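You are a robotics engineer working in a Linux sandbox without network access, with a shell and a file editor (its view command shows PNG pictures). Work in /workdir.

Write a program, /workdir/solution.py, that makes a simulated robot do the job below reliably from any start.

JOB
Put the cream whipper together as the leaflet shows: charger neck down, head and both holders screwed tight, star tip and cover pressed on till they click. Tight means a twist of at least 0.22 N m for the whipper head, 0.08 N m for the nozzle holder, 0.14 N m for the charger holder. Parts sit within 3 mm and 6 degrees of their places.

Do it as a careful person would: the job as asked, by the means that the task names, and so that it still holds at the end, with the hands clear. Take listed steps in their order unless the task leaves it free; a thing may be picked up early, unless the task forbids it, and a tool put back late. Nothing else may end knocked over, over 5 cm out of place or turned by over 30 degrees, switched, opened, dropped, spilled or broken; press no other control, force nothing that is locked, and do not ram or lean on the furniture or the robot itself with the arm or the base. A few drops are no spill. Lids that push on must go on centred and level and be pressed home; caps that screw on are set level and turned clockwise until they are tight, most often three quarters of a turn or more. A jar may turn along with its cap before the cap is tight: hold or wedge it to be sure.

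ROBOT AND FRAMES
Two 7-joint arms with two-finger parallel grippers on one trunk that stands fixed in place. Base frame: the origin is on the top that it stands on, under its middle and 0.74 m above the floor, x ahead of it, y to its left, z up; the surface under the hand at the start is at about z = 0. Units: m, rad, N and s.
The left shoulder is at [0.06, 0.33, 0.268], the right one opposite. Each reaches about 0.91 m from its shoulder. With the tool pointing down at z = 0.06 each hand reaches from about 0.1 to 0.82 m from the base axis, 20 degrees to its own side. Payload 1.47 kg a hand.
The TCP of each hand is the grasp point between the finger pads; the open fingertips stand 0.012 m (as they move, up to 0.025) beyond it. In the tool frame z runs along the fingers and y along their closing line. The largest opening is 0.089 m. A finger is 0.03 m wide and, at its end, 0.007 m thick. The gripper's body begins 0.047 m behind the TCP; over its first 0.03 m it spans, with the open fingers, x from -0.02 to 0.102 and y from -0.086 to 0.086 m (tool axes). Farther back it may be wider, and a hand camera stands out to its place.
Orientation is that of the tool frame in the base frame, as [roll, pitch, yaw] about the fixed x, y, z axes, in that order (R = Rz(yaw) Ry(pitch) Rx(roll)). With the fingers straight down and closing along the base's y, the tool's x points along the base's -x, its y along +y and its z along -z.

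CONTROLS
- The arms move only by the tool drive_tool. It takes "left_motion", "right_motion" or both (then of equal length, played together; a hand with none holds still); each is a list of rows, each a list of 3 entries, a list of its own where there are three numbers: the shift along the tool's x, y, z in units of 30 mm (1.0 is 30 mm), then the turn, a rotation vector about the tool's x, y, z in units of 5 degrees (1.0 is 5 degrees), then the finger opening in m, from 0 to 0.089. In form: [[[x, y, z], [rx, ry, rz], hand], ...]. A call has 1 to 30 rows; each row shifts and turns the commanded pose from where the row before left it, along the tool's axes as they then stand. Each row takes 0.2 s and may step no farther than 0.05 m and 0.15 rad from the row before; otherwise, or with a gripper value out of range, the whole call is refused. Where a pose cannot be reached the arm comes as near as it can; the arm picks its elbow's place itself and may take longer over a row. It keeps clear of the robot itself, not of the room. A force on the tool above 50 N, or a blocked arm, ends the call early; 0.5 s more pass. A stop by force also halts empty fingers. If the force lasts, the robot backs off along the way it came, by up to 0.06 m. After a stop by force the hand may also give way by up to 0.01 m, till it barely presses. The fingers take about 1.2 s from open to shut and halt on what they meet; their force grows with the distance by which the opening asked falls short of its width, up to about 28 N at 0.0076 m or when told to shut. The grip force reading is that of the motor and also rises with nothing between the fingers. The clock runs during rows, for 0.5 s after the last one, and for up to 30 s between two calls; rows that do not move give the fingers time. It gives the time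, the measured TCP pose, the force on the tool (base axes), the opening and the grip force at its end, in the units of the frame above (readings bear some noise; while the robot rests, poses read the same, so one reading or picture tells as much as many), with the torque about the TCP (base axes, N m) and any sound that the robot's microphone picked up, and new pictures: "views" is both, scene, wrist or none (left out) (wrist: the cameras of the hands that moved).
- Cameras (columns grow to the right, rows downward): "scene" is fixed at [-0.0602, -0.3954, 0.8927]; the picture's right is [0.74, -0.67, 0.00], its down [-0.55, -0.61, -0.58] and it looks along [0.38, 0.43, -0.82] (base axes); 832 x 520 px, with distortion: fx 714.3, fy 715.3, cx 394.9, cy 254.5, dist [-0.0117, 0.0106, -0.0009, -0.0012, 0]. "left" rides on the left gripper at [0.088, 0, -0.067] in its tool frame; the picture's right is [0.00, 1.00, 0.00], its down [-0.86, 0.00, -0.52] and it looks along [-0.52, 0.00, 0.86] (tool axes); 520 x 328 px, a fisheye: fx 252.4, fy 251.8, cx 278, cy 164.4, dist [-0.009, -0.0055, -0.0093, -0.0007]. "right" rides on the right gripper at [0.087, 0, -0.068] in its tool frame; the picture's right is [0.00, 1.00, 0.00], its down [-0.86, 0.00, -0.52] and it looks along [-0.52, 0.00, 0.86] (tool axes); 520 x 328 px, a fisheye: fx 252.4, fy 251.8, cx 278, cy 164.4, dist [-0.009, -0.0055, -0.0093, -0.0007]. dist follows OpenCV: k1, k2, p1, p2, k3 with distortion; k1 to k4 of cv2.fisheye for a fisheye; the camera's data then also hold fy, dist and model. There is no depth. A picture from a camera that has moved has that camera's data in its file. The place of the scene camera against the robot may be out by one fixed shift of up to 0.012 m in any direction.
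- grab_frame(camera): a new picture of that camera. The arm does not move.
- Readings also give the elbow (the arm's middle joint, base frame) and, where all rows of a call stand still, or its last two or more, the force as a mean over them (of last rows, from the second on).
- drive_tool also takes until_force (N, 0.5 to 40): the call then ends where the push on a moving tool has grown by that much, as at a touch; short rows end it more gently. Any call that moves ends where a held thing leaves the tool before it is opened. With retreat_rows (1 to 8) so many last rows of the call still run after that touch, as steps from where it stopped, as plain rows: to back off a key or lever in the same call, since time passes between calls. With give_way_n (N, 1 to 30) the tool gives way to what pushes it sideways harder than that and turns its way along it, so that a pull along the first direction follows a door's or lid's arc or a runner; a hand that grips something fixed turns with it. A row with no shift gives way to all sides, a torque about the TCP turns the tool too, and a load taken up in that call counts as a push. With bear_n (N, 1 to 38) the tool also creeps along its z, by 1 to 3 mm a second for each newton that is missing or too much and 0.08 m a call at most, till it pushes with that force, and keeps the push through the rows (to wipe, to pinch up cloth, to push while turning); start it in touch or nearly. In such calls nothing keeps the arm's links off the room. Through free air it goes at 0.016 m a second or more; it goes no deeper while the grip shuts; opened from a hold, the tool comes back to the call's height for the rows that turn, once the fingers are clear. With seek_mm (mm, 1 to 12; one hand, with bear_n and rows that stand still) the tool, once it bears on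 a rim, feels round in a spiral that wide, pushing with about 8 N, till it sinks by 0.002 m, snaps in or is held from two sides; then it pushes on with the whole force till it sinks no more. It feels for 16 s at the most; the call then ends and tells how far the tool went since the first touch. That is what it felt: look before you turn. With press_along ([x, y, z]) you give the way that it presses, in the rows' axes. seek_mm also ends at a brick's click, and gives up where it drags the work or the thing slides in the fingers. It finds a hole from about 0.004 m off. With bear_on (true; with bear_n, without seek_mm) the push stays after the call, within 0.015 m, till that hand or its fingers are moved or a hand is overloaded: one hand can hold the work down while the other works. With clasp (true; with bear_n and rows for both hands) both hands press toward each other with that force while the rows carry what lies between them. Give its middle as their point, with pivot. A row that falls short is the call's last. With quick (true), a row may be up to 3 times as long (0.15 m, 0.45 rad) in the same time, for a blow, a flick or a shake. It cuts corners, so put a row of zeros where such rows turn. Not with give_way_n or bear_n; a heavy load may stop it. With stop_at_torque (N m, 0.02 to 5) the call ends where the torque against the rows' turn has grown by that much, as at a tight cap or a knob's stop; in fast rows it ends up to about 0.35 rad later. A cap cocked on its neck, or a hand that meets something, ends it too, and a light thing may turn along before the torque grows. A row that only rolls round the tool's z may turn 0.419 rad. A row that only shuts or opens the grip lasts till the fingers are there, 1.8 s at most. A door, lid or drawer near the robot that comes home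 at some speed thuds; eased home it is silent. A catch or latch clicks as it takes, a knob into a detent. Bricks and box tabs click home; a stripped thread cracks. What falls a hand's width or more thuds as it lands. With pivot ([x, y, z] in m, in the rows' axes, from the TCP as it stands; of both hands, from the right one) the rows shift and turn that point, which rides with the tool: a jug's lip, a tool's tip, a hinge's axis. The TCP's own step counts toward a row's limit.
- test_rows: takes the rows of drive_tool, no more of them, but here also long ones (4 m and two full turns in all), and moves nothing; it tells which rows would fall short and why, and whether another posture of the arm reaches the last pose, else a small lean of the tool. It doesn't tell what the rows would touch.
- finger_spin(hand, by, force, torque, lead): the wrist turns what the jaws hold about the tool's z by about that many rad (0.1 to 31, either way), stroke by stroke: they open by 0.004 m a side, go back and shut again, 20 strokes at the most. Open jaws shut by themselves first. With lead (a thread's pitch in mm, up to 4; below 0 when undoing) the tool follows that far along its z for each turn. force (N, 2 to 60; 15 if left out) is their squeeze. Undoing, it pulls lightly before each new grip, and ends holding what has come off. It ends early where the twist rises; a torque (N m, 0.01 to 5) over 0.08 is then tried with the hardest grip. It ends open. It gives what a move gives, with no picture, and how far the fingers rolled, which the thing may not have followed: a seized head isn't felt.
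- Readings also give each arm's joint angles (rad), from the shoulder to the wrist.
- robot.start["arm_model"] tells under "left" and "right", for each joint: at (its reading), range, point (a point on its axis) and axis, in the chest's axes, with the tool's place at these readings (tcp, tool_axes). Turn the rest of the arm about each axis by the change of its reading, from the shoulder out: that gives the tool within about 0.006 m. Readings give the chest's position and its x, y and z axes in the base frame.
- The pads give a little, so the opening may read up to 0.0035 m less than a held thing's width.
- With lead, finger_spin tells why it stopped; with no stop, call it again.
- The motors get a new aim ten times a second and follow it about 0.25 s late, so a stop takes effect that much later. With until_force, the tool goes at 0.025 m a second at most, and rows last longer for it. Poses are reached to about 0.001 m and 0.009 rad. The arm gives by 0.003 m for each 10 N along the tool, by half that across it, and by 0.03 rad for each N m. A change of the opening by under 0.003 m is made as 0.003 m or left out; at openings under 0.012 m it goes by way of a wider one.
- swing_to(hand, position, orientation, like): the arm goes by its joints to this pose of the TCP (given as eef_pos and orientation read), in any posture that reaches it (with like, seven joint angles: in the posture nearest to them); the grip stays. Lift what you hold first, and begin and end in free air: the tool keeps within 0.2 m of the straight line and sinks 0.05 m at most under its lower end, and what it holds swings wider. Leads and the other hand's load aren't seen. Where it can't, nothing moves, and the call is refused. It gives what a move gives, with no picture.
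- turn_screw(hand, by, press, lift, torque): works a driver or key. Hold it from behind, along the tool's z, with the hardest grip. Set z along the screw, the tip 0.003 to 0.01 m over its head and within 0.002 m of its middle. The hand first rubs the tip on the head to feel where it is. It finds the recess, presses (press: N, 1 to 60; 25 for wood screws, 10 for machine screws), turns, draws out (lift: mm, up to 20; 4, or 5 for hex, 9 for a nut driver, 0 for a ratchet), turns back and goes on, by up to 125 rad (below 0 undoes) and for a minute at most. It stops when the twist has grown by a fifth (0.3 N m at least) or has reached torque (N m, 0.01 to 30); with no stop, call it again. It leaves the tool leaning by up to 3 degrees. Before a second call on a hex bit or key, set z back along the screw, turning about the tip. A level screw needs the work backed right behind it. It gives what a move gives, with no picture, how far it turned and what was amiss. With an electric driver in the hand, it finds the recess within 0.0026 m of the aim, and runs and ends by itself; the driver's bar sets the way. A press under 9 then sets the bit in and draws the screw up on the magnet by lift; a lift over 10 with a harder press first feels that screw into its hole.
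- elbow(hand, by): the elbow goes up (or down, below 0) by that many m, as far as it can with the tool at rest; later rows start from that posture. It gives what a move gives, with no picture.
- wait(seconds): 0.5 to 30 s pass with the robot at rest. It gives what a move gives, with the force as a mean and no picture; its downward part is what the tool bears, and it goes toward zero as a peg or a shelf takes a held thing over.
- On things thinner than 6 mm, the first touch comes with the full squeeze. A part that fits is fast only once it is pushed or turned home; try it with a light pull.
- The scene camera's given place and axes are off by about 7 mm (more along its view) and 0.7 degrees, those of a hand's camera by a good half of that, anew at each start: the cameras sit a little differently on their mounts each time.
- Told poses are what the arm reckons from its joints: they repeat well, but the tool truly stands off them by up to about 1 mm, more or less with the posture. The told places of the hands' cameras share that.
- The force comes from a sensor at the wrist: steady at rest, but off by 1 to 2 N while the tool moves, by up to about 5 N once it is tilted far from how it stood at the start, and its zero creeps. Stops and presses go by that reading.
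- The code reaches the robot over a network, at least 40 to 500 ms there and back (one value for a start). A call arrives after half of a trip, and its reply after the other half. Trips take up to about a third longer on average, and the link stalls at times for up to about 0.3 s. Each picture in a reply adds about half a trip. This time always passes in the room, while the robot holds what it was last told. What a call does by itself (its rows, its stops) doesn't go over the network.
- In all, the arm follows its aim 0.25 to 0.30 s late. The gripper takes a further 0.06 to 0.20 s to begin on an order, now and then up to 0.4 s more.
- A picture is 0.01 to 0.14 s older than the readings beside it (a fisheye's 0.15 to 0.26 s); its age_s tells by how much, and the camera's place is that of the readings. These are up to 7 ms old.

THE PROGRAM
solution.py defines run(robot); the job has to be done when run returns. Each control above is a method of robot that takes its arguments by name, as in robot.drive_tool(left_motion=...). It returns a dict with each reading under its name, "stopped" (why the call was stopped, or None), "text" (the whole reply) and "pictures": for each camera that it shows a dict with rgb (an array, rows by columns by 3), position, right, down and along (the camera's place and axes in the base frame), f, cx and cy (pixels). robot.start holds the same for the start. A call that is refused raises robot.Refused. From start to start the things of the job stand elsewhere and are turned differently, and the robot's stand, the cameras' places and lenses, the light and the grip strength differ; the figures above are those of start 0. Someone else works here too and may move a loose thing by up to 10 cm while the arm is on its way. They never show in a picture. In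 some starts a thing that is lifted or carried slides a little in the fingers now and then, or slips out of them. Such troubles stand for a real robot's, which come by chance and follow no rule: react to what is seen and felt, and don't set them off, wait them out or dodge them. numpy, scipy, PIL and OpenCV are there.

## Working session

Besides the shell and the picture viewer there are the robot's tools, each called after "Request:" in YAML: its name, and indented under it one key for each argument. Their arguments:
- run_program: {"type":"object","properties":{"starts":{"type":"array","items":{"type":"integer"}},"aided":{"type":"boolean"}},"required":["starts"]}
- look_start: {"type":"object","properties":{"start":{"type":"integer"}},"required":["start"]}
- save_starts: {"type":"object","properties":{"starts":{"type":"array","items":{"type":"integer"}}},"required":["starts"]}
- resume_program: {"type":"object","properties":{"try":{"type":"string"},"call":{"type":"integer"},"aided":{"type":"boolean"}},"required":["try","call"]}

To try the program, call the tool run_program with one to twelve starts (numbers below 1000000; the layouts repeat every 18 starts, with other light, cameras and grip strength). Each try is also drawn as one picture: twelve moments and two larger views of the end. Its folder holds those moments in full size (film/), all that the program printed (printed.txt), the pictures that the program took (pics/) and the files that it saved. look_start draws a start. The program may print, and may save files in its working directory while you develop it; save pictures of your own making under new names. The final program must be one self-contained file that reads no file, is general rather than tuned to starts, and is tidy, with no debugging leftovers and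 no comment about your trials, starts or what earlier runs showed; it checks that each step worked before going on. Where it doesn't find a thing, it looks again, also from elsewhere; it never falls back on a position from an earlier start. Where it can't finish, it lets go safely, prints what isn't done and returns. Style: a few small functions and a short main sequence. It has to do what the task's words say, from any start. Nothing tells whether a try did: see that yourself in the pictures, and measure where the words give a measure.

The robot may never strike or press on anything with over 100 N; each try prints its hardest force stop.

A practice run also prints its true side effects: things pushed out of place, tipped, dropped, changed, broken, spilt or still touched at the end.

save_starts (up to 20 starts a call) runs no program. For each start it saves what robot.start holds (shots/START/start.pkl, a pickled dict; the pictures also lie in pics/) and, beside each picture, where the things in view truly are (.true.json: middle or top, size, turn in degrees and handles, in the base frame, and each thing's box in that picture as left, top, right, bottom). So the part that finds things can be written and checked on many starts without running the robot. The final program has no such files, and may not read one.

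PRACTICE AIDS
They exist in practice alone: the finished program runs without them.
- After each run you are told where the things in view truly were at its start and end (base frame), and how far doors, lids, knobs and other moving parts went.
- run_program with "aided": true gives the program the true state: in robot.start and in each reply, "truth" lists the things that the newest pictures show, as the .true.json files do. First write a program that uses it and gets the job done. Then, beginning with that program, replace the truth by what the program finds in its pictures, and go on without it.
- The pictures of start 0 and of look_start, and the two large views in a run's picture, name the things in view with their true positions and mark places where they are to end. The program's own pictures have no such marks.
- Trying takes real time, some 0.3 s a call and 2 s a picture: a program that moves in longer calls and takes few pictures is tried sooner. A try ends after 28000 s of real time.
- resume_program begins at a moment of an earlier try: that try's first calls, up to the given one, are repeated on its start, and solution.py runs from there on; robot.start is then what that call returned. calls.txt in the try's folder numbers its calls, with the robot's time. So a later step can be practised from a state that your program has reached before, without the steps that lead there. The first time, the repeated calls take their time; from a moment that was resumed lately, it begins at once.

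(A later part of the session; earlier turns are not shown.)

```bash
cd /workdir; cat src/d_arms.py
```

```text
# ---------------------------------------------------------------- the arms

OPEN = 0.089
DOWN = np.diag([-1.0, 1, -1])
REST = np.array([0.6, -0.2, 0, 2, 0, 1.4, 0])
SEEDS = REST + [[0, 0, 0, 0, 0, 0, -2], [0] * 7, [0, 0, 0, 0, 0, 0, 2], [0, 0, 0.5, 0, 1, 0, 0], [0, 0, -0.5, 0, -1, 0, 0]]
STIFFNESS = np.array([0.7, 1, 1, 0.3, 1, 0.3, 0])
STRIDE = 1 / np.array([0.8, 0.6, 0.8, 0.6, 0.8, 0.8, 2])
LINK_RADIUS, WRIST_RADIUS = 0.05, 0.04
# The middle line of an arm, which swerves aside at its joints: a joint, and steps from it along the seven axes in mm.
SPINE = np.array([(1, 0, 65, 0, 0, 0, 0, 0), (1, 0, 65, 130, 0, 0, 0, 0), (1, 0, 0, 140, 0, 0, 0, 0), (3, 0, 0, 0, 0, 0, 0, 0),
                  (3, 0, 0, 0, -70, 0, 0, 0), (4, 0, 0, 0, -65, -250, 0, 0), (4, 0, 0, 0, 0, -250, 0, 0), (4, 0, 0, 0, 0, -140, 0, 0),
                  (4, 0, 0, 0, 0, -70, -48, 0), (4, 0, 0, 0, 0, 0, -48, 0), (4, 0, 0, 0, 0, 0, 0, 0), (6, 0, 0, 0, 0, 0, 0, -100),
                  (6, 0, 0, 0, 0, 0, 0, -10)])
PALM = np.vstack([grid(*np.linspace(box.low, box.high, 3).T).reshape(-1, 3) for box, _ in gripper(60).solids[8:12]])
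CRUISE = 0.095
WRIST = 2.6


def clearance(points, things, within=0.03):
    """For each set of points, how near it comes to the things."""
    return np.min([thing.gap(points, within).min(-1) for thing in things], 0)


class Arm:
    """One arm with its gripper and camera.

    `load` is what it holds, placed in the tool's frame, and `grasped` is the pose in that frame at which it was taken.
    `chances` is how many tries are left before the load is put down and taken anew. `barred` lists postures that have given trouble.
    """

    def __init__(self, cell, side):
        start = cell.robot.start
        model, chest = start["arm_model"][side], np.array(start["chest position"])
        self.cell, self.side, self.opening = cell, side, OPEN
        self.load, self.grasped, self.chances, self.barred = None, HERE, 0, []
        self.zero, self.limits = np.array(model["at"]), np.array(model["range"]).T
        self.points, self.axes = model["point"] + chest, unit(np.array(model["axis"]))
        self.tcp = frame(model["tcp"] + chest, Rotation.from_matrix(np.array(model["tool_axes"]).T).as_matrix())
        self.camera, self.outward = Camera(start["pictures"][side], self.pose), np.sign(self.points[0, 1])
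        self.home = frame((0.22, self.outward * 0.52, 0.35), turn(self.outward * rad(90) * Z) @ DOWN)
        self.parked = self.body(self.reach(self.home[None], [TRUNK])[0][0])

    def reading(self, name):
        return np.array(self.cell.state[f"{self.side}_{name}"])

    @property
    def pose(self):
        return frame(self.reading("eef_pos"), Rotation.from_euler("xyz", self.reading("orientation")).as_matrix())

    @property
    def posture(self):
        return self.reading("joint angles")

    @property
    def hand(self):
        return gripper(round(self.reading("opening") / MM)).at(self.pose)

    def roll(self, posture):
        """How far the wrist is turned clockwise, as seen from the arm."""
        return -self.outward * posture[..., 6]

    def body(self, posture):
        return Thing("arm", [(Balls(self.links(posture[None])[0], LINK_RADIUS), HERE)])

    def chain(self, postures):
        """The tool's poses, and the joints' places and axes."""
        poses, points, axes = np.tile(HERE, (len(postures), 1, 1)), [], []
        for angles, point, axis in zip((postures - self.zero).T, self.points, self.axes):
            points.append(place(poses, point[None])[:, 0])
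            axes.append(poses[:, :3, :3] @ axis)
            poses = poses @ frame(point) @ frame(axes=turn(angles[:, None] * axis)) @ frame(-point)
        return poses @ self.tcp, np.stack(points, 1), np.stack(axes, 1)

    def links(self, postures):
        """Centres of spheres that fill the arm, from the shoulder to the wrist."""
        _, joints, axes = self.chain(postures)
        bends = joints[:, SPINE[:, 0]] - self.outward * MM * SPINE[:, 1:] @ axes
        return ndimage.zoom(np.eye(len(SPINE)), (37 / len(SPINE), 1), order=1) @ bends

    def leeway(self, postures, things):
        """For each posture, how far the arm keeps from the things, and its wrist and hand from the upper arm and the trunk."""
        links, hand = self.links(postures), place(self.chain(postures)[0], PALM)
        own = [norm(links[:, :end:2, None] - points[:, None], axis=-1).min((1, 2), initial=1) - LINK_RADIUS - size
               for end, points, size in [(9, links[:, 24:], 0.03), (15, hand, 0.013)]]
        return np.min([*own, clearance(links[:, 8:27], things, 0.1) - LINK_RADIUS,
                       clearance(links[:, 27:], things, 0.1) - WRIST_RADIUS, clearance(hand, [TRUNK], 0.05)], 0)

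    def solve(self, goals, postures, rest=REST, ease=25):
        """Postures that reach the goals, found from the given ones and eased toward rest, and whether they do."""
        for step in range(ease + 12):
            tools, points, axes = self.chain(postures)
            error = np.c_[goals[..., :3, 3] - tools[:, :3, 3],
                          0.3 * Rotation.from_matrix(goals[..., :3, :3] @ tools[:, :3, :3].swapaxes(1, 2)).as_rotvec()]
            rates = np.concatenate([np.cross(axes, tools[:, None, :3, 3] - points), 0.3 * axes], 2)
            pull = (rest - postures) * STIFFNESS * 0.2 * (step < ease)
            left = error - np.einsum("nj,njk->nk", pull, rates)
            move = pull + (rates @ np.linalg.solve(rates.swapaxes(1, 2) @ rates + 1e-4 * np.eye(6), left[..., None]))[..., 0]
            move /= np.maximum(1, np.abs(move).max(1, keepdims=True) / 0.4)
            postures = np.clip(postures + move, self.limits[0] + 0.12, self.limits[1] - 0.12)
        return postures, norm(error, axis=1) < 0.3 * MM

    def from_barred(self, postures):
        return np.min([norm((postures - barred)[:, :6], axis=1) for barred in [*self.barred, np.inf]], 0)

    def strain(self, postures, reached, things):
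        """How hard the postures are for the arm; infinitely so if they fall short or bring the links near to something."""
        near_limit = np.maximum(0.45 - np.minimum(postures - self.limits[0], self.limits[1] - postures), 0).sum(1)
        strain = norm((postures - REST) * STIFFNESS, axis=1) + 3 * near_limit + 5 * np.exp(-1.5 * self.from_barred(postures) ** 2)
        return np.where(reached & (self.leeway(postures, things) > 0.015), strain, np.inf)

    def reach(self, goals, things, onward=None):
        """For each goal the easiest posture, from which the tool can also go straight on to the onward pose, and its strain."""
        def tried(rows, starts, rest):
            postures, reached = self.solve(goals[rows // len(SEEDS)], starts, rest)
            strain = self.strain(postures, reached, things)
            if onward is not None:
                strain = np.maximum(strain, self.strain(*self.solve(onward[rows // len(SEEDS)], postures, ease=0), things))
            return postures, reached, strain

        postures, reached, strain = tried(np.arange(len(goals) * len(SEEDS)), np.tile(SEEDS, (len(goals), 1)), REST)
        easy = postures.copy()
        for swivel in (1.6, -1.6):
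            if len(rows := np.flatnonzero(reached & np.isinf(strain).reshape(-1, len(SEEDS)).all(1).repeat(len(SEEDS)))):
                postures[rows], _, strain[rows] = tried(rows, easy[rows], easy[rows] + [0, 0, swivel, 0, 0, 0, 0])
        best = strain.reshape(-1, len(SEEDS)).argmin(1) + np.arange(0, len(strain), len(SEEDS))
        return postures[best], strain[best]

    def descent(self, tools, lift, opening):
        """The strain of coming down by `lift` to these tool poses while the other arm is parked."""
        above, hand = shifted(tools, lift * Z), gripper(round(opening)).surface[::2]
        room = np.min([clearance(place(poses, hand), [self.other.parked]) for poses in (above, tools)], 0)
        return np.where(room > 0.025, self.reach(above, [*self.cell.room, *self.cell.things, self.other.parked], tools)[1], np.inf)

    @property
    def other(self):
        return next(arm for arm in self.cell.arms if arm is not self)

    @property
    def carried(self):
        return [self.load.at(self.pose @ self.load.pose)] if self.load else []

    @property
    def holding(self):
        return self.reading("opening") > self.opening + 2 * MM

    def obstacles(self):
        return [*self.cell.room, *self.cell.things, self.other.hand, self.other.body(self.other.posture), *self.other.carried]

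    def outline(self):
        """Points on the hand and its load, in the tool's frame."""
        hand = gripper(round(self.reading("opening") / MM)).surface[::3]
        return np.vstack([hand, place(self.load.pose, self.load.surface[::3])]) if self.load else hand

    def call(self, control, **arguments):
        try:
            self.cell.state = getattr(self.cell.robot, control)(**arguments)
        except self.cell.robot.Refused as refusal:
            raise Refusal(f"the {self.side} arm refused: {refusal}")
        self.cell.clicked |= any(line.startswith("heard") and "snap" in line for line in self.cell.state["text"].splitlines())
        return self.cell.state["stopped"]

    def drive(self, rows, **options):
        """Play rows of (shift, turn) in the tool's axes; returns why they were stopped, if they were."""
        rows = [[list(shift / 0.03), list(rotation / rad(5)), float(self.opening)] for shift, rotation in rows]
        return self.call("drive_tool", **{f"{self.side}_motion": rows}, **options)

    def line(self, goal, step=0.03, **options):
        """Move the tool straight to the goal; returns why it was stopped, if it was."""
        way = inv(self.pose) @ goal
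        rotation = Rotation.from_matrix(way[:3, :3]).as_rotvec()
        count = int(max(min(norm(way[:3, 3]) / step, 29), norm(rotation) / 0.12)) + 1
        return self.drive([(way[:3, 3] @ turn(rotation * k / count) / count, rotation / count) for k in range(count)], **options)

    def grip(self, opening):
        opening = min(max(opening, 0), OPEN)
        if opening != self.opening:
            self.opening = opening
            self.drive([(0 * Z, 0 * Z)] * 2)

    def route(self, goal, effort):
        """Postures that lead to the goal posture through free air; none if there is no way."""
        ends, outline, things = np.array([self.posture, goal]), self.outline(), self.obstacles()

        def room(postures):
            """For each posture: the hand's height, its distance from things, that of the links, and that from barred postures."""
            points = place(self.chain(postures)[0], outline)
            return np.c_[points[..., 2].min(1), clearance(points, things), self.leeway(postures, things), self.from_barred(postures)]

        def clear(postures):
            leaving = at_ends[0] - MM + 0.03 * norm(postures - ends[0], axis=1, keepdims=True)
            return (room(postures) >= np.minimum(least, leaving)).all(1)

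        at_ends = room(ends)
        least = np.clip(at_ends.min(0) * [0.85, 0.7, 0.7, 0.7], 0, [CRUISE - 0.012, 0.02, 0.025, 0.3])
        free = functools.cache(lambda a, b: clear(spread(stops[a], stops[b], 0.04)).all())
        eased = [shifted(tool, up * Z - back * tool[:3, 2]) for up in (0, 0.04, 0.12) for back in (0, 0.05, 0.12)
                 for tool in self.chain(ends)[0]]
        hubs = [[swivel, -0.3, 0, 2.1, 0, 1.2, end[6]] for swivel in (-0.8, -0.2, 0.4, 1) for end in ends]
        stops, more = ends, np.vstack([self.solve(np.array(eased[2:]), np.tile(ends, (8, 1)), ease=0)[0], hubs])
        for _ in range(effort):
            stops = np.vstack([stops, more[clear(more)]])
            lengths = norm(stops[:, None] - stops, axis=2) + 0.1
            while (onward := csgraph.dijkstra(lengths, indices=1, return_predecessors=True)[1])[0] >= 0:
                way = [0]
                while way[-1] != 1 and free(way[-1], onward[way[-1]]):
                    way.append(onward[way[-1]])
                if way[-1] == 1:
                    return stops[way]
                lengths[way[-1], onward[way[-1]]] = lengths[onward[way[-1]], way[-1]] = np.inf
            more = np.clip(RNG.normal(RNG.choice(stops, 30), 0.35), self.limits[0] + 0.15, self.limits[1] - 0.15)
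        return []

    def swing(self, postures):
        """Travel through the postures, in stages so short that the arm keeps to the checked way. Returns whether it did."""
        for a, b in itertools.pairwise(postures):
            count = int(np.abs((b - a) * STRIDE).max()) + 1
            for stage in a + (b - a) * np.arange(1, count + 1)[:, None] / count:
                tool = self.chain(stage[None])[0][0]
                try:
                    stopped = self.call("swing_to", hand=self.side, position=list(tool[:3, 3]), orientation=angles_of(tool),
                                        like=list(stage))
                except Refusal:
                    self.barred.append(stage)
                    return False
                if stopped:
                    self.barred += [stage] * ("blocked" in stopped)
                    raise Trouble(stopped)
        return True

    def go(self, goals, costs=0, within=0.015, onward=None):
        """Travel to the cheapest of the goals that is clear and in easy reach, as is its onward pose, and return its number."""
        costs, options = np.zeros(len(goals)) + costs, []
        order = np.argsort(costs)[:np.isfinite(costs).sum()]
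        for batch in np.array_split(order, len(order) // 60 + 1):
            if len(options) > 5 and options[5][0] < costs[batch[0]] + 0.5:
                break
            batch = batch[clearance(place(goals[batch], self.outline()), self.obstacles()) > within]
            postures, strain = self.reach(goals[batch], self.obstacles(), onward if onward is None else onward[batch])
            totals = costs[batch] + 0.3 * strain + 0.1 * strain ** 2 + 0.05 * norm(postures - self.posture, axis=1)
            found, options = sorted([*options, *zip(totals, batch, postures)]), []
            for option in found:
                if np.isfinite(option[0]) and all(norm((option[2] - other[2]) * STRIDE) > 0.8 for other in options):
                    options.append(option)
        for effort in (1, 4):
            for _, number, posture in options[:6]:
                if len(way := self.route(posture, effort)) and self.swing(way):
                    return number
        self.barred += [posture for _, _, posture in options[:6]]
        raise Trouble(f"the {self.side} arm finds no free way")

    def raised(self, tool):
        """The tool pose moved up till the hand and its load are above all that lies about."""
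        points = place(tool, self.outline())
        lifts = (max(CRUISE - points[:, 2].min(), 0) + np.arange(0, 0.13, 0.01))[:, None] * Z
        return shifted(tool, lifts[clearance(points + lifts[:, None], [TABLE, *self.cell.parts.values()], 0.015).argmax()])

    def rise(self):
        """Lift the hand clear of what lies about, unless the other hand is above it."""
        for _ in range(3):
            goal = self.raised(self.pose)
            way = place(self.pose, self.outline()) + spread(0 * Z, (goal - self.pose)[:3, 3], 0.01)[:, None]
            if norm(goal - self.pose) < 5 * MM or clearance(way, [self.other.hand]).min() < 4 * MM or not self.line(goal):
                return

    def park(self, first=True):
        """Go out of the way; after the other arm, if that one bars the way."""
        if norm(self.home - self.pose) > 0.05:
            self.rise()
            try:
                self.go(self.home[None])
            except Trouble:
                if not first:
                    raise
                self.other.park(first=False)
                self.park(first=False)

    def look(self, offset=0):
        self.call("wait", seconds=0.5)
        picture = self.cell.robot.grab_frame(camera=self.side)["pictures"][self.side]
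        return View(picture, self.camera, self.hand, self.other.hand, offset)

    def viewpoints(self, target, *options):
        """Tool poses that show the target, for all choices of (bearing, angle of height, distance, roll, aim)."""
        choices = grid(*options).reshape(-1, 5)
        bearing, height, distance, roll, aim = choices.T[..., None]
        axes = turn(bearing * Z) @ turn(-height * Y) @ np.array([-Y, Z, -X]).T @ turn(roll * Z) @ turn(-aim * X)
        back = heading(bearing[:, 0]) * np.cos(height) + Z * np.sin(height)
        return frame(target + distance * back, axes) @ inv(self.camera.mount), choices
```

```bash
cd /workdir; cat src/g_steps.py
```

```text
# ---------------------------------------------------------------- the steps

# In the whipper's frame, in mm: the part's axis, the height where it is let go and that of its seat.
# Then the twist that makes it tight, whether it clicks home, the opening of the fingers that press it,
# and the tilt that the pressing or screwing sets right.
Step = collections.namedtuple("Step", "name x rest seat twist clicks opening tilt", defaults=(0, False, 0, 0.21))
STEPS = [Step("sleeve", 0, 88, 11.7, opening=53.5),
         Step("measuring tube", 0, 82.6, 82.6),
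         Step("gasket", 0, 132, 120, opening=36, tilt=0.42),
         Step("head", 0, 113, 107, twist=0.22, tilt=0.31),
         Step("piston", NOZZLE_PORT, 140, 140),
         Step("nozzle holder", NOZZLE_PORT, 160, 154, twist=0.08, tilt=0.31),
         Step("charger", CHARGER_PORT, 140, 140),
         Step("charger holder", CHARGER_PORT, 153, 147, twist=0.14, tilt=0.31),
         Step("star tip", NOZZLE_PORT, 190.4, 184, clicks=True, tilt=0.16),
         Step("cover", NOZZLE_PORT, 197.5, 196, clicks=True)]
# How parts may come to rest askew: above the height where they are let go, in mm, and their tilt.
ASKEW = {"sleeve": [], "measuring tube": [], "head": [], "gasket": [(-6, 0.28)], "star tip": [(2, 0.17), (2, 0.4), (1, 0.6)]}
FREE_THREAD = rad(870)


def proud(cell, step):
    """By how many mm the part stands above its seat."""
    return cell.seats[step.name][2, 3] / MM - step.seat


def inspect(cell, step, views):
    """See whether the part sits on the whipper, and how high. If it is askew it counts as loose, if unseen as lost."""
    believed = cell.parts.get(step.name)
    cell.mount(step.name, None)
    whipper, slack = cell.whipper, FREE * [0.2, 0.2, 0.3, 0.15, 0.15, 0.3]
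    poses = [mm(step.x, 0, z) for z in np.arange(step.seat, step.rest + 9, 4)]
    poses += [mm(step.x, 0, step.rest + lift, turn(tilt * side)) for side in heading(rad(np.arange(0, 360, 45)))
              for lift, tilt in ASKEW.get(step.name, [(2, 0.17)])]
    starts = [PARTS[step.name].at(whipper.pose @ pose) for pose in poses] + [believed] * bool(believed)
    part = best_of([(fit(views, {part: slack}, cell.things, reaches=(5, 3, 2))[0] + 0.6 * part.axis[2], part) for part in starts])[1]
    score = fit(views, {part: slack, whipper: LEVEL * 0.2}, cell.furniture, reaches=(3, 2), drift=0.3 * MM)[0]
    if step.name == "head" and score > SEEN:
        cell.face(part.pose)
    (x, y, z), tilt = (inv(whipper.pose) @ part.pose)[:3, 3] / MM, norm(part.axis[:2])
    if score > SEEN + 0.02 and np.hypot(x - step.x, y) < 4 and step.seat - 3 < z < step.rest + 5 and tilt < step.tilt:
        cell.mount(step.name, mm(step.x, 0, z + (step.name == "gasket") * 19 * tilt))
    else:
        note(cell, step.name, score, part)


def check(cell, step, views):
    inspect(cell, step, views)
    if step.name not in cell.seats:
        raise Trouble(f"the {step.name} does not sit right")


def register(arm, views):
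    """Set the other hand's picture right by this hand's fingers, which it shows, and find the whipper in both pictures."""
    side, fingers = views[1], Thing("fingers", arm.hand.solids[:8:4], arm.pose)
    fit([side], {fingers: 0 * FREE}, [*arm.carried, arm.cell.whipper], reaches=(8, 4, 2), drift=2 * MM)
    ray = unit(arm.carried[0].centre - side.eye)
    side.offset -= ray * (side.offset @ ray)
    sight(arm.cell, views, arm.cell.whipper, arm.carried)


def gauge(arm, views):
    """Set right how far the whipper is from the other hand's camera, which only this hand's picture tells."""
    def fitted(along):
        shift, pair = along * MM * unit((whipper.centre - views[1].eye) * [1, 1, 0]), [copy.copy(view) for view in views]
        thing, pair[1].offset = whipper.at(shifted(whipper.pose, shift)), views[1].offset + shift
        fit(pair, {thing: NUDGE}, arm.carried, reaches=(3, 2), drift=[0.1 * MM, 0.5 * MM])
        own, side = [(matches([view], thing, arm.carried) - 0.2).sum() for view in pair]
        return own + 0.5 * side - 0.05 * along ** 2, thing.pose, pair[1].offset

    whipper = arm.cell.whipper
    _, whipper.pose, views[1].offset = best_of(map(fitted, range(-6, 7, 2)))


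def find_in_hand(arm, views):
    """The load where the pictures show it. It counts as sitting the way it was grasped, unless it has clearly slid or turned."""
    def fitted(part, slack):
        fit(views, {part: slack}, arm.cell.things, reaches=(4, 2), axes=axes)
        return (matches(views, part, arm.cell.things) - 0.2).sum(), part

    axes, grip = axes_from(Z, arm.pose[:3, 1]), place(arm.pose, 0.015 * Z[None])[0]
    firm, slid = FREE * ([[0.3, 0.3, 0.3, 0.15, 0.1, 0.3]] * 2 if arm.load.name in SQUAT else
                         [[0.05, 0.07, 0.1, 0.005, 0.005, 0], [0.05, 0.2, 0.2, 0.15, 0.005, 0]])
    grasped, closing = fitted(arm.load.at(arm.pose @ arm.grasped), firm), axes[:, 0]
    best = best_of([grasped, fitted(arm.carried[0], slid)])
    for _ in range(4):
        part = best[1]
        slides = [*np.outer([3, 6, 10], [*part.axis * MM, 0, 0, 0]), *np.outer([0.1, 0.2, 0.35], [0, 0, 0, *closing]),
                  *np.outer([3, 6], [*np.cross(closing, part.axis) * MM, 0, 0, 0])]
        other = best_of([fitted(part.at(twisted(part.pose, sign * slide, grip)), slid) for slide in slides for sign in (1, -1)])
        if other[0] < 1.05 * best[0] + 1:
            break
        best = other
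    part = best[1] if best[0] > 1.2 * grasped[0] + 4 else grasped[1]
    loose = {part: firm, arm.cell.whipper: NUDGE}
    if min(fit(views, loose, arm.cell.furniture, reaches=(3, 2), drift=[0.3 * MM, 0.5 * MM], axes=axes)) < SEEN - 0.12:
        raise Trouble(f"the {arm.load.name} is not made out over the whipper")
    return part


def line_up(arm, step, height):
    """Bring the load upright over its place, with its lower end at that height. Returns the other camera's offset."""
    cell, offset = arm.cell, 0
    for tries in range(7):
        views = [arm.look(), arm.other.look(offset)]
        if not arm.holding:
            raise Trouble(f"the {step.name} slipped out of the fingers")
        if not tries:
            register(arm, views)
        gauge(arm, views)
        part, offset = find_in_hand(arm, views), views[1].offset
        arm.load = part.at(inv(arm.pose) @ part.pose)
        error = (cell.whipper.pose @ mm(step.x, 0, height))[:3, 3] - part.pose[:3, 3]
        if norm(error[:2]) < (0.5 + 0.15 * tries) * MM and abs(error[2]) < 3 * MM and part.axis[2] > np.cos(rad(1 + 0.4 * tries)):
            return offset
        goal = twisted(arm.pose, np.r_[error, np.cross(part.axis, Z)] * (1 if tries < 2 else 0.6), part.pose[:3, 3])
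        if clearance(place(goal, arm.hand.surface), arm.obstacles()) < 0:
            break
        arm.line(goal)
    raise Trouble(f"the {step.name} cannot be lined up")


def lower(arm, step):
    """Lower the load into its place, dabbing round about if it may have landed on a rim. Returns whether it went down."""
    def above():
        return (arm.carried[0].pose[2, 3] - arm.cell.whipper.pose[2, 3]) / MM - step.rest

    def dab(aside):
        if depths:
            arm.line(shifted(arm.pose, max(max(depths) + 1.5 - above(), 2.5) * MM * Z))
            arm.line(shifted(start, aside * MM + (arm.pose - start)[2, 3] * Z))
        for _ in range(2):
            arm.line(shifted(arm.pose, -(above() + 2) * MM * Z), step=1.5 * MM, until_force=3)
            if above() < 4.5:
                break
        return above()

    start, depths = arm.pose, []
    asides = [0 * Z, *1.4 * heading(rad([0, 180, 90, 270])), *2.6 * heading(rad([45, 225, 135, 315, 0, 180, 90, 270]))]
    for aside in asides:
        depths.append(dab(aside))
        usual = sorted(depths)[len(depths) // 2]
        if min(depths) < (1.3 if step.name in ("nozzle holder", "star tip") else 4.5) or min(depths) < min(usual - 1.5, 4.5):
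            break
    return min(depths) < 4.5 and (depths[-1] < min(depths) + 0.7 or dab(asides[np.argmin(depths)]) < 4.5)


def push(arm, most, enough):
    """Push straight down, giving way to side forces, till `enough` says so or the force is the most allowed; then ease off."""
    def nudge(down):
        arm.drive([((force * [0.1, 0.1, 0] - down * Z) * MM @ arm.pose[:3, :3], 0 * Z)])
        return arm.reading("ft_force") - free

    free, force = arm.reading("ft_force"), 0 * Z
    for _ in range(60):
        if max(force[2], norm(force) - 5) < most and not enough(force[2]):
            force = nudge(1.5)
    for _ in range(8):
        if force[2] > 2:
            force = nudge(-0.2 * force[2] - 0.2)


def awkwardness(cell):
    """For each heading of the head, how hard it is for the arm near the star tip to come at the nozzle from its free side."""
    arm = min(cell.arms, key=lambda arm: norm(arm.points[0] - cell.parts.get("star tip", cell.whipper).centre))
    tools = cell.whipper.pose @ SPINS @ mm(NOZZLE_PORT, 0, 200, turn(-rad(70) * Y) @ DOWN)
    strain = np.min([arm.reach(tools @ roll, [*cell.room, *cell.things])[1] for roll in SPINS[::12]], 0)
    return ndimage.uniform_filter1d(np.minimum(strain, 5), 5, mode="wrap")


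def put_on(cell, step):
    """Fetch the part, line it up over its place, lower it and let go."""
    if step.name in cell.seats:
        return
    costs = awkwardness(cell) if step.name == "head" else 0
    arm = cell.loaded_arm or fetch(cell, step.name, cell.whipper.pose @ mm(step.x, 0, step.rest) @ SPINS)
    below = norm(cell.whipper.surface[:, :2] - [step.x * MM, 0], axis=1) < arm.load.solids[0][0].radius + 4 * MM
    hover = cell.whipper.surface[below, 2].max() / MM + 7
    tools = cell.whipper.pose @ mm(step.x, 0, step.rest) @ SPINS @ inv(arm.load.pose)
    room = room_for(tools, arm.reading("opening") / MM, 7, cell.things, 3 * MM)
    arm.other.park()
    arm.go(shifted(tools, (hover + 15 - step.rest) * MM * Z), costs + np.where(room >= room.max() - MM, 0, np.inf), 3 * MM, tools)
    watch(arm, (cell.whipper.pose @ mm(step.x, 0, hover))[:3, 3])
    for _ in range(2):
        offset = line_up(arm, step, hover)
        if lower(arm, step):
            break
        arm.line(shifted(arm.pose, ((hover + 5) * MM - arm.carried[0].pose[2, 3]) * Z), step=0.008)
    else:
        arm.chances = 1
        raise Trouble(f"the {step.name} does not go down into its place")
    if step.name == "head":
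        cell.face(arm.carried[0].pose)
    if step.clicks:
        push(arm, 15, lambda force: cell.clicked)
    if step.name == "gasket":
        arm.line(shifted(arm.pose, MM * Z))  # the inner finger must not rest on the tube's rim as it opens
    release(arm)
    check(cell, step, [arm.look(), arm.other.look(offset)])


def roomy(arm, tools):
    """Which of the tool poses leave the fingers as much room about the whipper as any."""
    room = room_for(tools, arm.opening / MM, 0, [arm.cell.whipper, arm.other.hand], 7 * MM)
    return room >= room.max() - 0.5 * MM


def come_over(arm, step, height, opening):
    """Bring the hand, pointing down, over the part. Returns the tool pose with the fingertips at that height on the part."""
    cell, holds = arm.cell, SPINS @ frame((height + fingertip(opening)) * Z, DOWN)
    tools = cell.piece(step.name).pose @ holds
    arm.rise()
    arm.grip(opening)
    above = shifted(tools, (cell.whipper.surface[:, 2].max() + 0.012 - cell.seats[step.name][2, 3] - height) * Z)
    costs = np.abs(arm.roll(arm.reach(above, arm.obstacles())[0]) + WRIST - np.pi / 2)
    chosen = arm.go(above, np.where(roomy(arm, tools), costs, np.inf), 4 * MM, tools)
    sight(cell, [arm.look()], cell.whipper)
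    return cell.piece(step.name).pose @ holds[chosen]


def press_home(cell, step):
    """Press the part down with the fingertips if it has not gone home by itself."""
    if proud(cell, step) < 2.5 and (cell.clicked or not step.clicks):
        return
    cell.park()
    arm, top = cell.nearest_arm(cell.whipper.centre), PARTS[step.name].solids[0][0].height
    descend(arm, come_over(arm, step, top + 4 * MM, step.opening * MM), step.name)
    home = cell.whipper.pose[2, 3] + (step.seat + 1.5) * MM + top + fingertip(step.opening * MM)
    push(arm, 37, lambda force: cell.clicked if step.clicks else force > 10 and arm.pose[2, 3] < home)
    arm.rise()
    check(cell, step, look_round(cell, cell.piece(step.name)))
    if proud(cell, step) > 2.5 or step.clicks and not cell.clicked:
        raise Trouble(f"the {step.name} has not gone home")


@contextlib.contextmanager
def bottle_held(cell):
    """One hand holds the bottle from the side, between sleeve and shoulder. Gives the other arm."""
    holds = mm(0, 0, 82, turn(rad(np.arange(0, 360, 5))[:, None] * Z) @ turn(rad(90.5) * Y) @ DOWN) @ frame(-0.015 * Z)
    things, back = [*cell.room, *cell.things], frame(-0.06 * Z)
    tools = cell.whipper.pose @ holds
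    room = np.min([clearance(place(tools @ frame(-way * Z), gripper(70).surface), things) for way in (0, 0.03, 0.06)], 0)
    above, costs = frame(cell.whipper.pose[:3, 3] + 0.17 * Z, DOWN)[None], []
    for arm in cell.arms:
        worker = arm.other.body(arm.other.reach(above, things)[0][0])
        postures, strain = arm.reach(tools @ back, things, tools)
        gap = clearance(arm.links(postures)[:, 8:31], [worker], 0.16)
        costs.append(np.where((room > 5 * MM) & (gap > 0.07), strain + 30 * (0.16 - gap), np.inf))
    side = np.min(costs, 1).argmin()
    arm = cell.arms[side]
    cell.park()
    arm.grip(0.07)
    hold = holds[arm.go(tools @ back, costs[side], 4 * MM, tools)]
    sight(cell, [arm.look()], cell.whipper)
    tool = cell.whipper.pose @ hold
    try:
        arm.line(tool @ back)
        descend(arm, tool, "bottle")
        arm.grip(0.044)
        if not arm.holding:
            raise Trouble("the fingers did not close on the bottle")
        yield arm.other
    except Trouble:
        arm.barred.append(arm.posture)
        raise
    finally:
        arm.grip(0.07)
        arm.line(tool @ back)


def rolls(angle, most):
    """Rows that turn the tool about its axis, starting and ending gently."""
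    rows = np.arange(int(abs(angle) / most) + 4)
    shares = np.minimum(np.minimum(rows, rows[::-1]) + 1, 4)
    return [(0 * Z, angle * share / shares.sum() * Z) for share in shares]


def creep(arm, tight, zero):
    """Turn on in small steps while the twist stays up. Returns whether it has got well beyond `tight`."""
    twists = []
    while arm.roll(arm.posture) < WRIST + 0.3 and len(twists) < 25 and (len(twists) < 5 or np.mean(twists[-3:]) > 0.075):
        arm.drive([(0 * Z, rad(1) * Z)] * 2)
        twists.append(arm.reading("ft_torque")[2] - zero)
        if len(twists) > 1 and np.mean(twists[-3:]) > tight * (1.7 if len(twists) < 16 else 1.35):
            return True
    return False


def wind_on(arm, tight, zero):
    """Turn the grip clockwise as far as the wrist goes, briskly only while the thread's end is far. Returns whether it is tight."""
    cell = arm.cell
    for _ in range(6):
        way = WRIST - arm.roll(arm.posture)
        if way < 0.2:
            break
        brisk = cell.free_thread > 0.4
        way = min(way, cell.free_thread if brisk else 2.2)
        cell.free_thread -= way
        if (arm.drive(rolls(way, 0.3 if brisk else rad(5)), bear_n=3, stop_at_torque=0.1 + 0.05 * brisk)
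                or arm.reading("ft_torque")[2] - zero > 0.09):
            cell.free_thread = 0
            if creep(arm, tight, zero):
                return True
    return False


def stroke(arm, step):
    """Grip the part, turn it on and let go. Returns whether it is tight."""
    cell, zero, before, opening = arm.cell, arm.reading("ft_torque")[2], arm.pose, arm.opening
    try:
        arm.grip(0)
        if not arm.holding:
            raise Trouble(f"the {step.name} is not between the fingers")
        return wind_on(arm, step.twist, zero)
    finally:
        part = arm.pose @ inv(before) @ cell.piece(step.name).pose
        cell.mount(step.name, mm(step.x, 0, max((part[2, 3] - cell.whipper.pose[2, 3]) / MM, step.seat)))
        if step.name == "head":
            cell.face(part)
        arm.grip(opening)


def wind_back(arm, step):
    """Turn the open hand back as far as there is room for the fingers, lifting them over the head's lever."""
    angles = np.arange(-WRIST - arm.roll(arm.posture), 0.2, rad(10))
    tools = arm.pose @ frame(axes=turn(angles[:, None] * Z))
    chosen, lift = roomy(arm, tools).argmax(), [(-0.028 * Z, 0 * Z), (0 * Z, 0 * Z)] * (step.name == "head")
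    arm.drive(lift + rolls(angles[chosen], 0.4))
    if lift:
        descend(arm, tools[chosen], step.name)


def screw_tight(cell, step):
    """Screw the part down, stroke by stroke, while the other hand holds the bottle. A first grip sets it upright."""
    width, _, _, top = bands(step.name)[0]
    with bottle_held(cell) as arm:
        descend(arm, come_over(arm, step, top - 0.01, width + 0.018), step.name)
        arm.grip(0)
        arm.grip(width + 0.018)
        for _ in range(8):
            wind_back(arm, step)
            if tight := stroke(arm, step):
                break
        arm.rise()
    cell.park()
    check(cell, step, look_round(cell, cell.piece(step.name)))
    if not tight or proud(cell, step) > 2.5:
        raise Trouble(f"the {step.name} is not screwed home")


def take_stock(cell, step):
    """After trouble: get the hands clear, and see where the whipper is and whether the part is on it."""
    for arm in cell.arms:
        if not arm.holding:
            arm.load = None
        arm.rise()
    cell.park()
    views = locate(cell, "bottle")
    if arm := cell.loaded_arm:
        arm.chances -= 1
        if arm.chances < 1:
            put_down(arm)
    elif step.name not in cell.parts or cell.parts[step.name].pose[2, 3] > 0.08:
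        inspect(cell, step, views)


def fit_part(cell, step):
    """Do one step of the leaflet, trying again if it goes wrong."""
    cell.clicked, cell.free_thread = False, FREE_THREAD
    for arm in cell.arms:
        arm.barred = []
    for tries in cell.attempts(8):
        try:
            if tries:
                take_stock(cell, step)
            put_on(cell, step)
            (screw_tight if step.twist else press_home)(cell, step)
            return cell.mount(step.name, mm(step.x, 0, step.seat))
        except Trouble as trouble:
            print(f"Trouble with the {step.name}: {trouble}.")
    raise Trouble(f"the {step.name} could not be fitted")


def get_bearings(cell):
    """Find the furniture and the parts, and have a close look at the bottle."""
    for tries in range(3):
        with contextlib.suppress(Trouble):
            survey(cell, again=tries > 0)
            return locate(cell, "bottle")
    raise Trouble("the work place is not made out")


def clear_hands(cell):
    for arm in cell.arms:
        with contextlib.suppress(Trouble):
            if arm.load and arm.holding:
                put_down(arm)
    for arm in [*sorted(cell.arms, key=lambda arm: -arm.pose[2, 3])] * 2:
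        with contextlib.suppress(Trouble):
            arm.park()


def last_look(cell):
    """See that the work on the other parts has left the sleeve, which nothing locks, in its place."""
    clear_hands(cell)
    check(cell, STEPS[0], look_round(cell, cell.piece("cover")))


def run(robot):
    cell, left_to_do = Cell(robot), list(STEPS)
    try:
        get_bearings(cell)
        while left_to_do:
            fit_part(cell, left_to_do[0])
            left_to_do.pop(0)
        last_look(cell)
        print("The whipper is put together.")
    except Trouble as trouble:
        print(f"Stopped, since {trouble}. Still to be fitted: {', '.join(step.name for step in left_to_do) or 'nothing else'}.")
    clear_hands(cell)
```

```bash
cd /workdir; cat src/e_tracking.py; cat lg.sh; cat stub.py; cat build.sh
```

```text
# ---------------------------------------------------------------- keeping track of things

SEEN = 0.3
PATIENCE = 4500
# Where a hand looks from in a survey: x, outward y and height of the tool in m, and its yaw and tilt in degrees.
SURVEY = [(0.36, 0.06, 0.26, 0, 0), (0.36, 0.24, 0.26, 10, -20), (0.34, 0.2, 0.24, 80, 0), (0.36, 0.36, 0.26, 100, -25),
          (0.33, 0.26, 0.26, 160, 0), (0.36, 0.06, 0.26, 190, -15), (0.24, 0.14, 0.26, 270, 10), (0.34, 0.32, 0.26, 290, 0)]


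class Cell:
    """The robot and what is known of the things about it. `seats` holds the parts that are on the whipper, in its frame."""

    def __init__(self, robot):
        self.robot, self.state, self.clicked, self.free_thread = robot, robot.start, False, 0
        self.room, self.furniture = [TABLE, TRUNK, WALLS.at(mm(430, -120)), UNSEEN], []
        self.parts, self.seats = {}, {}
        self.arms = [Arm(self, side) for side in ("left", "right")]

    @property
    def things(self):
        return [*self.furniture, *self.parts.values()]

    @property
    def whipper(self):
        return self.parts["bottle"]

    @property
    def loaded_arm(self):
        return next((arm for arm in self.arms if arm.load), None)

    def attempts(self, count):
        """Numbers for so many attempts at something; just two once the job has gone on for very long."""
        return itertools.takewhile(lambda number: number < 2 or self.state["time"] < PATIENCE, range(count))

    def piece(self, name):
        return PARTS[name].at(self.whipper.pose @ self.seats[name])

    def model(self, name):
        if name != "bottle" or not self.seats:
            return PARTS[name]
        return Thing("whipper", BOTTLE.solids + [(solid, seat @ at) for piece, seat in self.seats.items()
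                                                 for solid, at in PARTS[piece].solids])

    def mount(self, name, seat):
        """Count the part as a piece of the whipper, or no longer so if there is no seat."""
        self.parts.pop(name, None)
        self.seats = {piece: pose for piece, pose in {**self.seats, name: seat}.items() if pose is not None}
        self.parts["bottle"] = self.model("bottle").at(self.whipper.pose)

    def face(self, pose):
        """Give the whipper the heading of that pose of its head."""
        self.whipper.pose = frame(self.whipper.pose[:3, 3], axes_from(Z, pose[:3, 0]))

    def scene(self, name):
        return Scene(self.furniture, [part for other, part in self.parts.items() if other != name])

    def nearest_arm(self, point):
        return min(self.arms, key=lambda arm: norm(arm.points[0] - point) + 9 * bool(arm.load))

    def park(self):
        for arm in sorted(self.arms, key=lambda arm: -arm.pose[2, 3]):
            arm.park()


def survey(cell, again=False):
    """Look over the whole table and find what is missing; from other places when it is done again."""
    views = []
    for arm in cell.arms:
        if not arm.load:
            arm.other.park()
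            arm.rise()
            arm.grip(OPEN)
            for x, y, z, yaw, tilt in SURVEY + again * RNG.uniform(-1, 1, (len(SURVEY), 5)) * [0.03, 0.05, 0.02, 30, 8]:
                axes = turn(arm.outward * rad(yaw) * Z) @ turn(-rad(tilt) * Y) @ DOWN
                with contextlib.suppress(Trouble):
                    arm.go(frame([(x, arm.outward * y, z + up) for up in (0, 0.05, 0.1)], axes), np.arange(3))
                    views.append(arm.look())
    if not cell.furniture:
        cell.furniture = find_furniture(views)
        front = cell.furniture[2].pose
        cell.room = [TABLE, TRUNK, WALLS.at(frame(front[:3, 3] * [1, 1, 0], axes_from(Z, front[:3, 0])))]
    for name in [name for name in COLOURS if name in PARTS]:
        if name in cell.parts:
            follow(cell, views, name)
        elif name not in {*cell.seats, *[arm.load.name for arm in cell.arms if arm.load]}:
            note(cell, name, *search(views, cell.model(name), cell.scene(name)), SEEN - 0.05)


def note(cell, name, score, part, least=SEEN):
    if score > least:
        cell.parts[name] = settled(part, cell.scene(name)) if name == "bottle" else part


def follow(cell, views, name):
    """Keep track of a part that the pictures show in passing. It may have moved, and could then be taken for another one."""
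    part, scene = cell.parts[name], cell.scene(name)
    if len(nearest_views(views, part)) > 1:
        result = refined(views, part, scene)
        note(cell, name, *(result if result[0] > SEEN - 0.08 else search(views, part, scene)), SEEN + 0.1)


def apart(angles, other):
    return np.abs((angles - other + np.pi) % (2 * np.pi) - np.pi)


def bearing(vector):
    return np.arctan2(vector[..., 1], vector[..., 0])


def look_round(cell, part):
    """Close pictures of a part from three sides; a lying one is seen from both its ends."""
    target = part.centre + 0.04 * Z * (part.name == "whipper")
    arm, height = cell.nearest_arm(target), rad(58 if target[2] < 0.08 else 34)
    arm.other.park()
    arm.rise()
    arm.grip(OPEN)
    goals, choices = arm.viewpoints(target, rad(np.arange(0, 360, 20)), height + rad([0, 12, -12]), [0.19, 0.23], [0], [0, 0.3])
    costs = 2 * np.abs(choices[:, 1] - height) + 8 * choices[:, 2] + 0.5 * choices[:, 4]
    costs += 20 * np.maximum(CRUISE + 0.015 - goals[:, 2, 3], 0) + 0.8 * np.abs(np.cross(heading(choices[:, 0]), part.axis)[:, 2])
    views = []
    for _ in range(3):
        chosen = arm.go(goals, costs)
        costs = costs + np.maximum(rad(100) - apart(choices[:, 0], choices[chosen, 0]), 0)
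        views.append(arm.look())
    return views


def review(cell, views, name):
    """Fit a part and its neighbours to close pictures of it. What has moved is sought; the part is lost if it is not found."""
    target = cell.parts.pop(name)
    note(cell, name, *best_fit(views, [target], cell.scene(name)))
    for other in COLOURS:
        if other == name and name not in cell.parts:
            note(cell, name, *search(views, target, cell.scene(name)))
        elif other != name and other in cell.parts and norm((cell.parts[other].centre - target.centre)[:2]) < 0.15:
            follow(cell, views, other)


def locate(cell, name):
    """Make sure where a part is, looking for it all over the table if need be. Returns close pictures of it."""
    for _ in cell.attempts(4):
        if name not in cell.parts:
            survey(cell, again=True)
        if part := cell.parts.get(name):
            review(cell, views := look_round(cell, part), name)
            if name in cell.parts and norm(cell.parts[name].centre - part.centre) < 0.025:
                return views
    raise Trouble(f"the {name} is not to be found")


def watch(arm, target):
    """Bring the other hand's camera to where it sees the target and the load from another side than this hand's does."""
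    own = bearing((arm.pose @ arm.camera.mount)[:3, 3] - target)
    goals, choices = arm.other.viewpoints(target, own + rad(np.r_[-150:-44:15, 45:151:15]), rad([12, 24, 36]), [0.15, 0.18, 0.22],
                                          rad([0, 90, -90, 180]), [-0.3, 0, 0.15])
    eyes = (goals @ arm.other.camera.mount)[:, :3, 3]
    ray = target + (eyes - target)[:, None] * np.linspace(0.12, 0.9, 25)[:, None]
    blocked = np.maximum(6 * MM - clearance(ray, [arm.hand, *arm.cell.things]), 0)
    load = place(arm.carried[0].pose, arm.load.surface[::len(arm.load.surface) // 20])[:, None]
    covered = clearance(load + (eyes[:, None, None] - load) * np.linspace(0.02, 0.3, 10)[:, None], [arm.hand], MM) < 0
    costs = 0.6 * np.abs(apart(choices[:, 0], own) - rad(100)) + np.abs(choices[:, 1] - rad(20)) + 10 * choices[:, 2]
    costs += 0.5 * np.abs(choices[:, 4]) + 0.3 * apart(choices[:, 0], bearing(arm.other.points[0] - target))
    arm.other.grip(OPEN)
    arm.other.go(goals, costs + 200 * blocked + covered.mean(1), 0.022)


def sight(cell, views, thing, others=()):
    """Set a thing's place right, just before a hand goes for it."""
    others = [other for other in (*cell.things, *others) if other is not thing]
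    if fit(views, {thing: NUDGE}, others, reaches=(8, 4, 2))[0] < SEEN - 0.08:
        raise Trouble(f"the {thing.name} is not where it was")
#!/bin/bash
# lg.sh RUN START [width] [pattern to start from]
grep -v 'head pan, tilt: [^/]*$' /workdir/runs/$1_start$2/log.txt | sed -n "/${4:-.}/,\$p" | sed 's/stopped in row \([0-9]*\) ([a-z ]*): \(.\{0,24\}\)[^/]*/STOP\1 \2/; s/\[ */[/g; s/  */ /g' | cut -c1-${3:-170}
import sys; sys.path.insert(0,'/workdir')
import devrun
def run(robot): devrun.run(robot)
#!/bin/bash
cat /workdir/src/*.py > /workdir/whip.py
```

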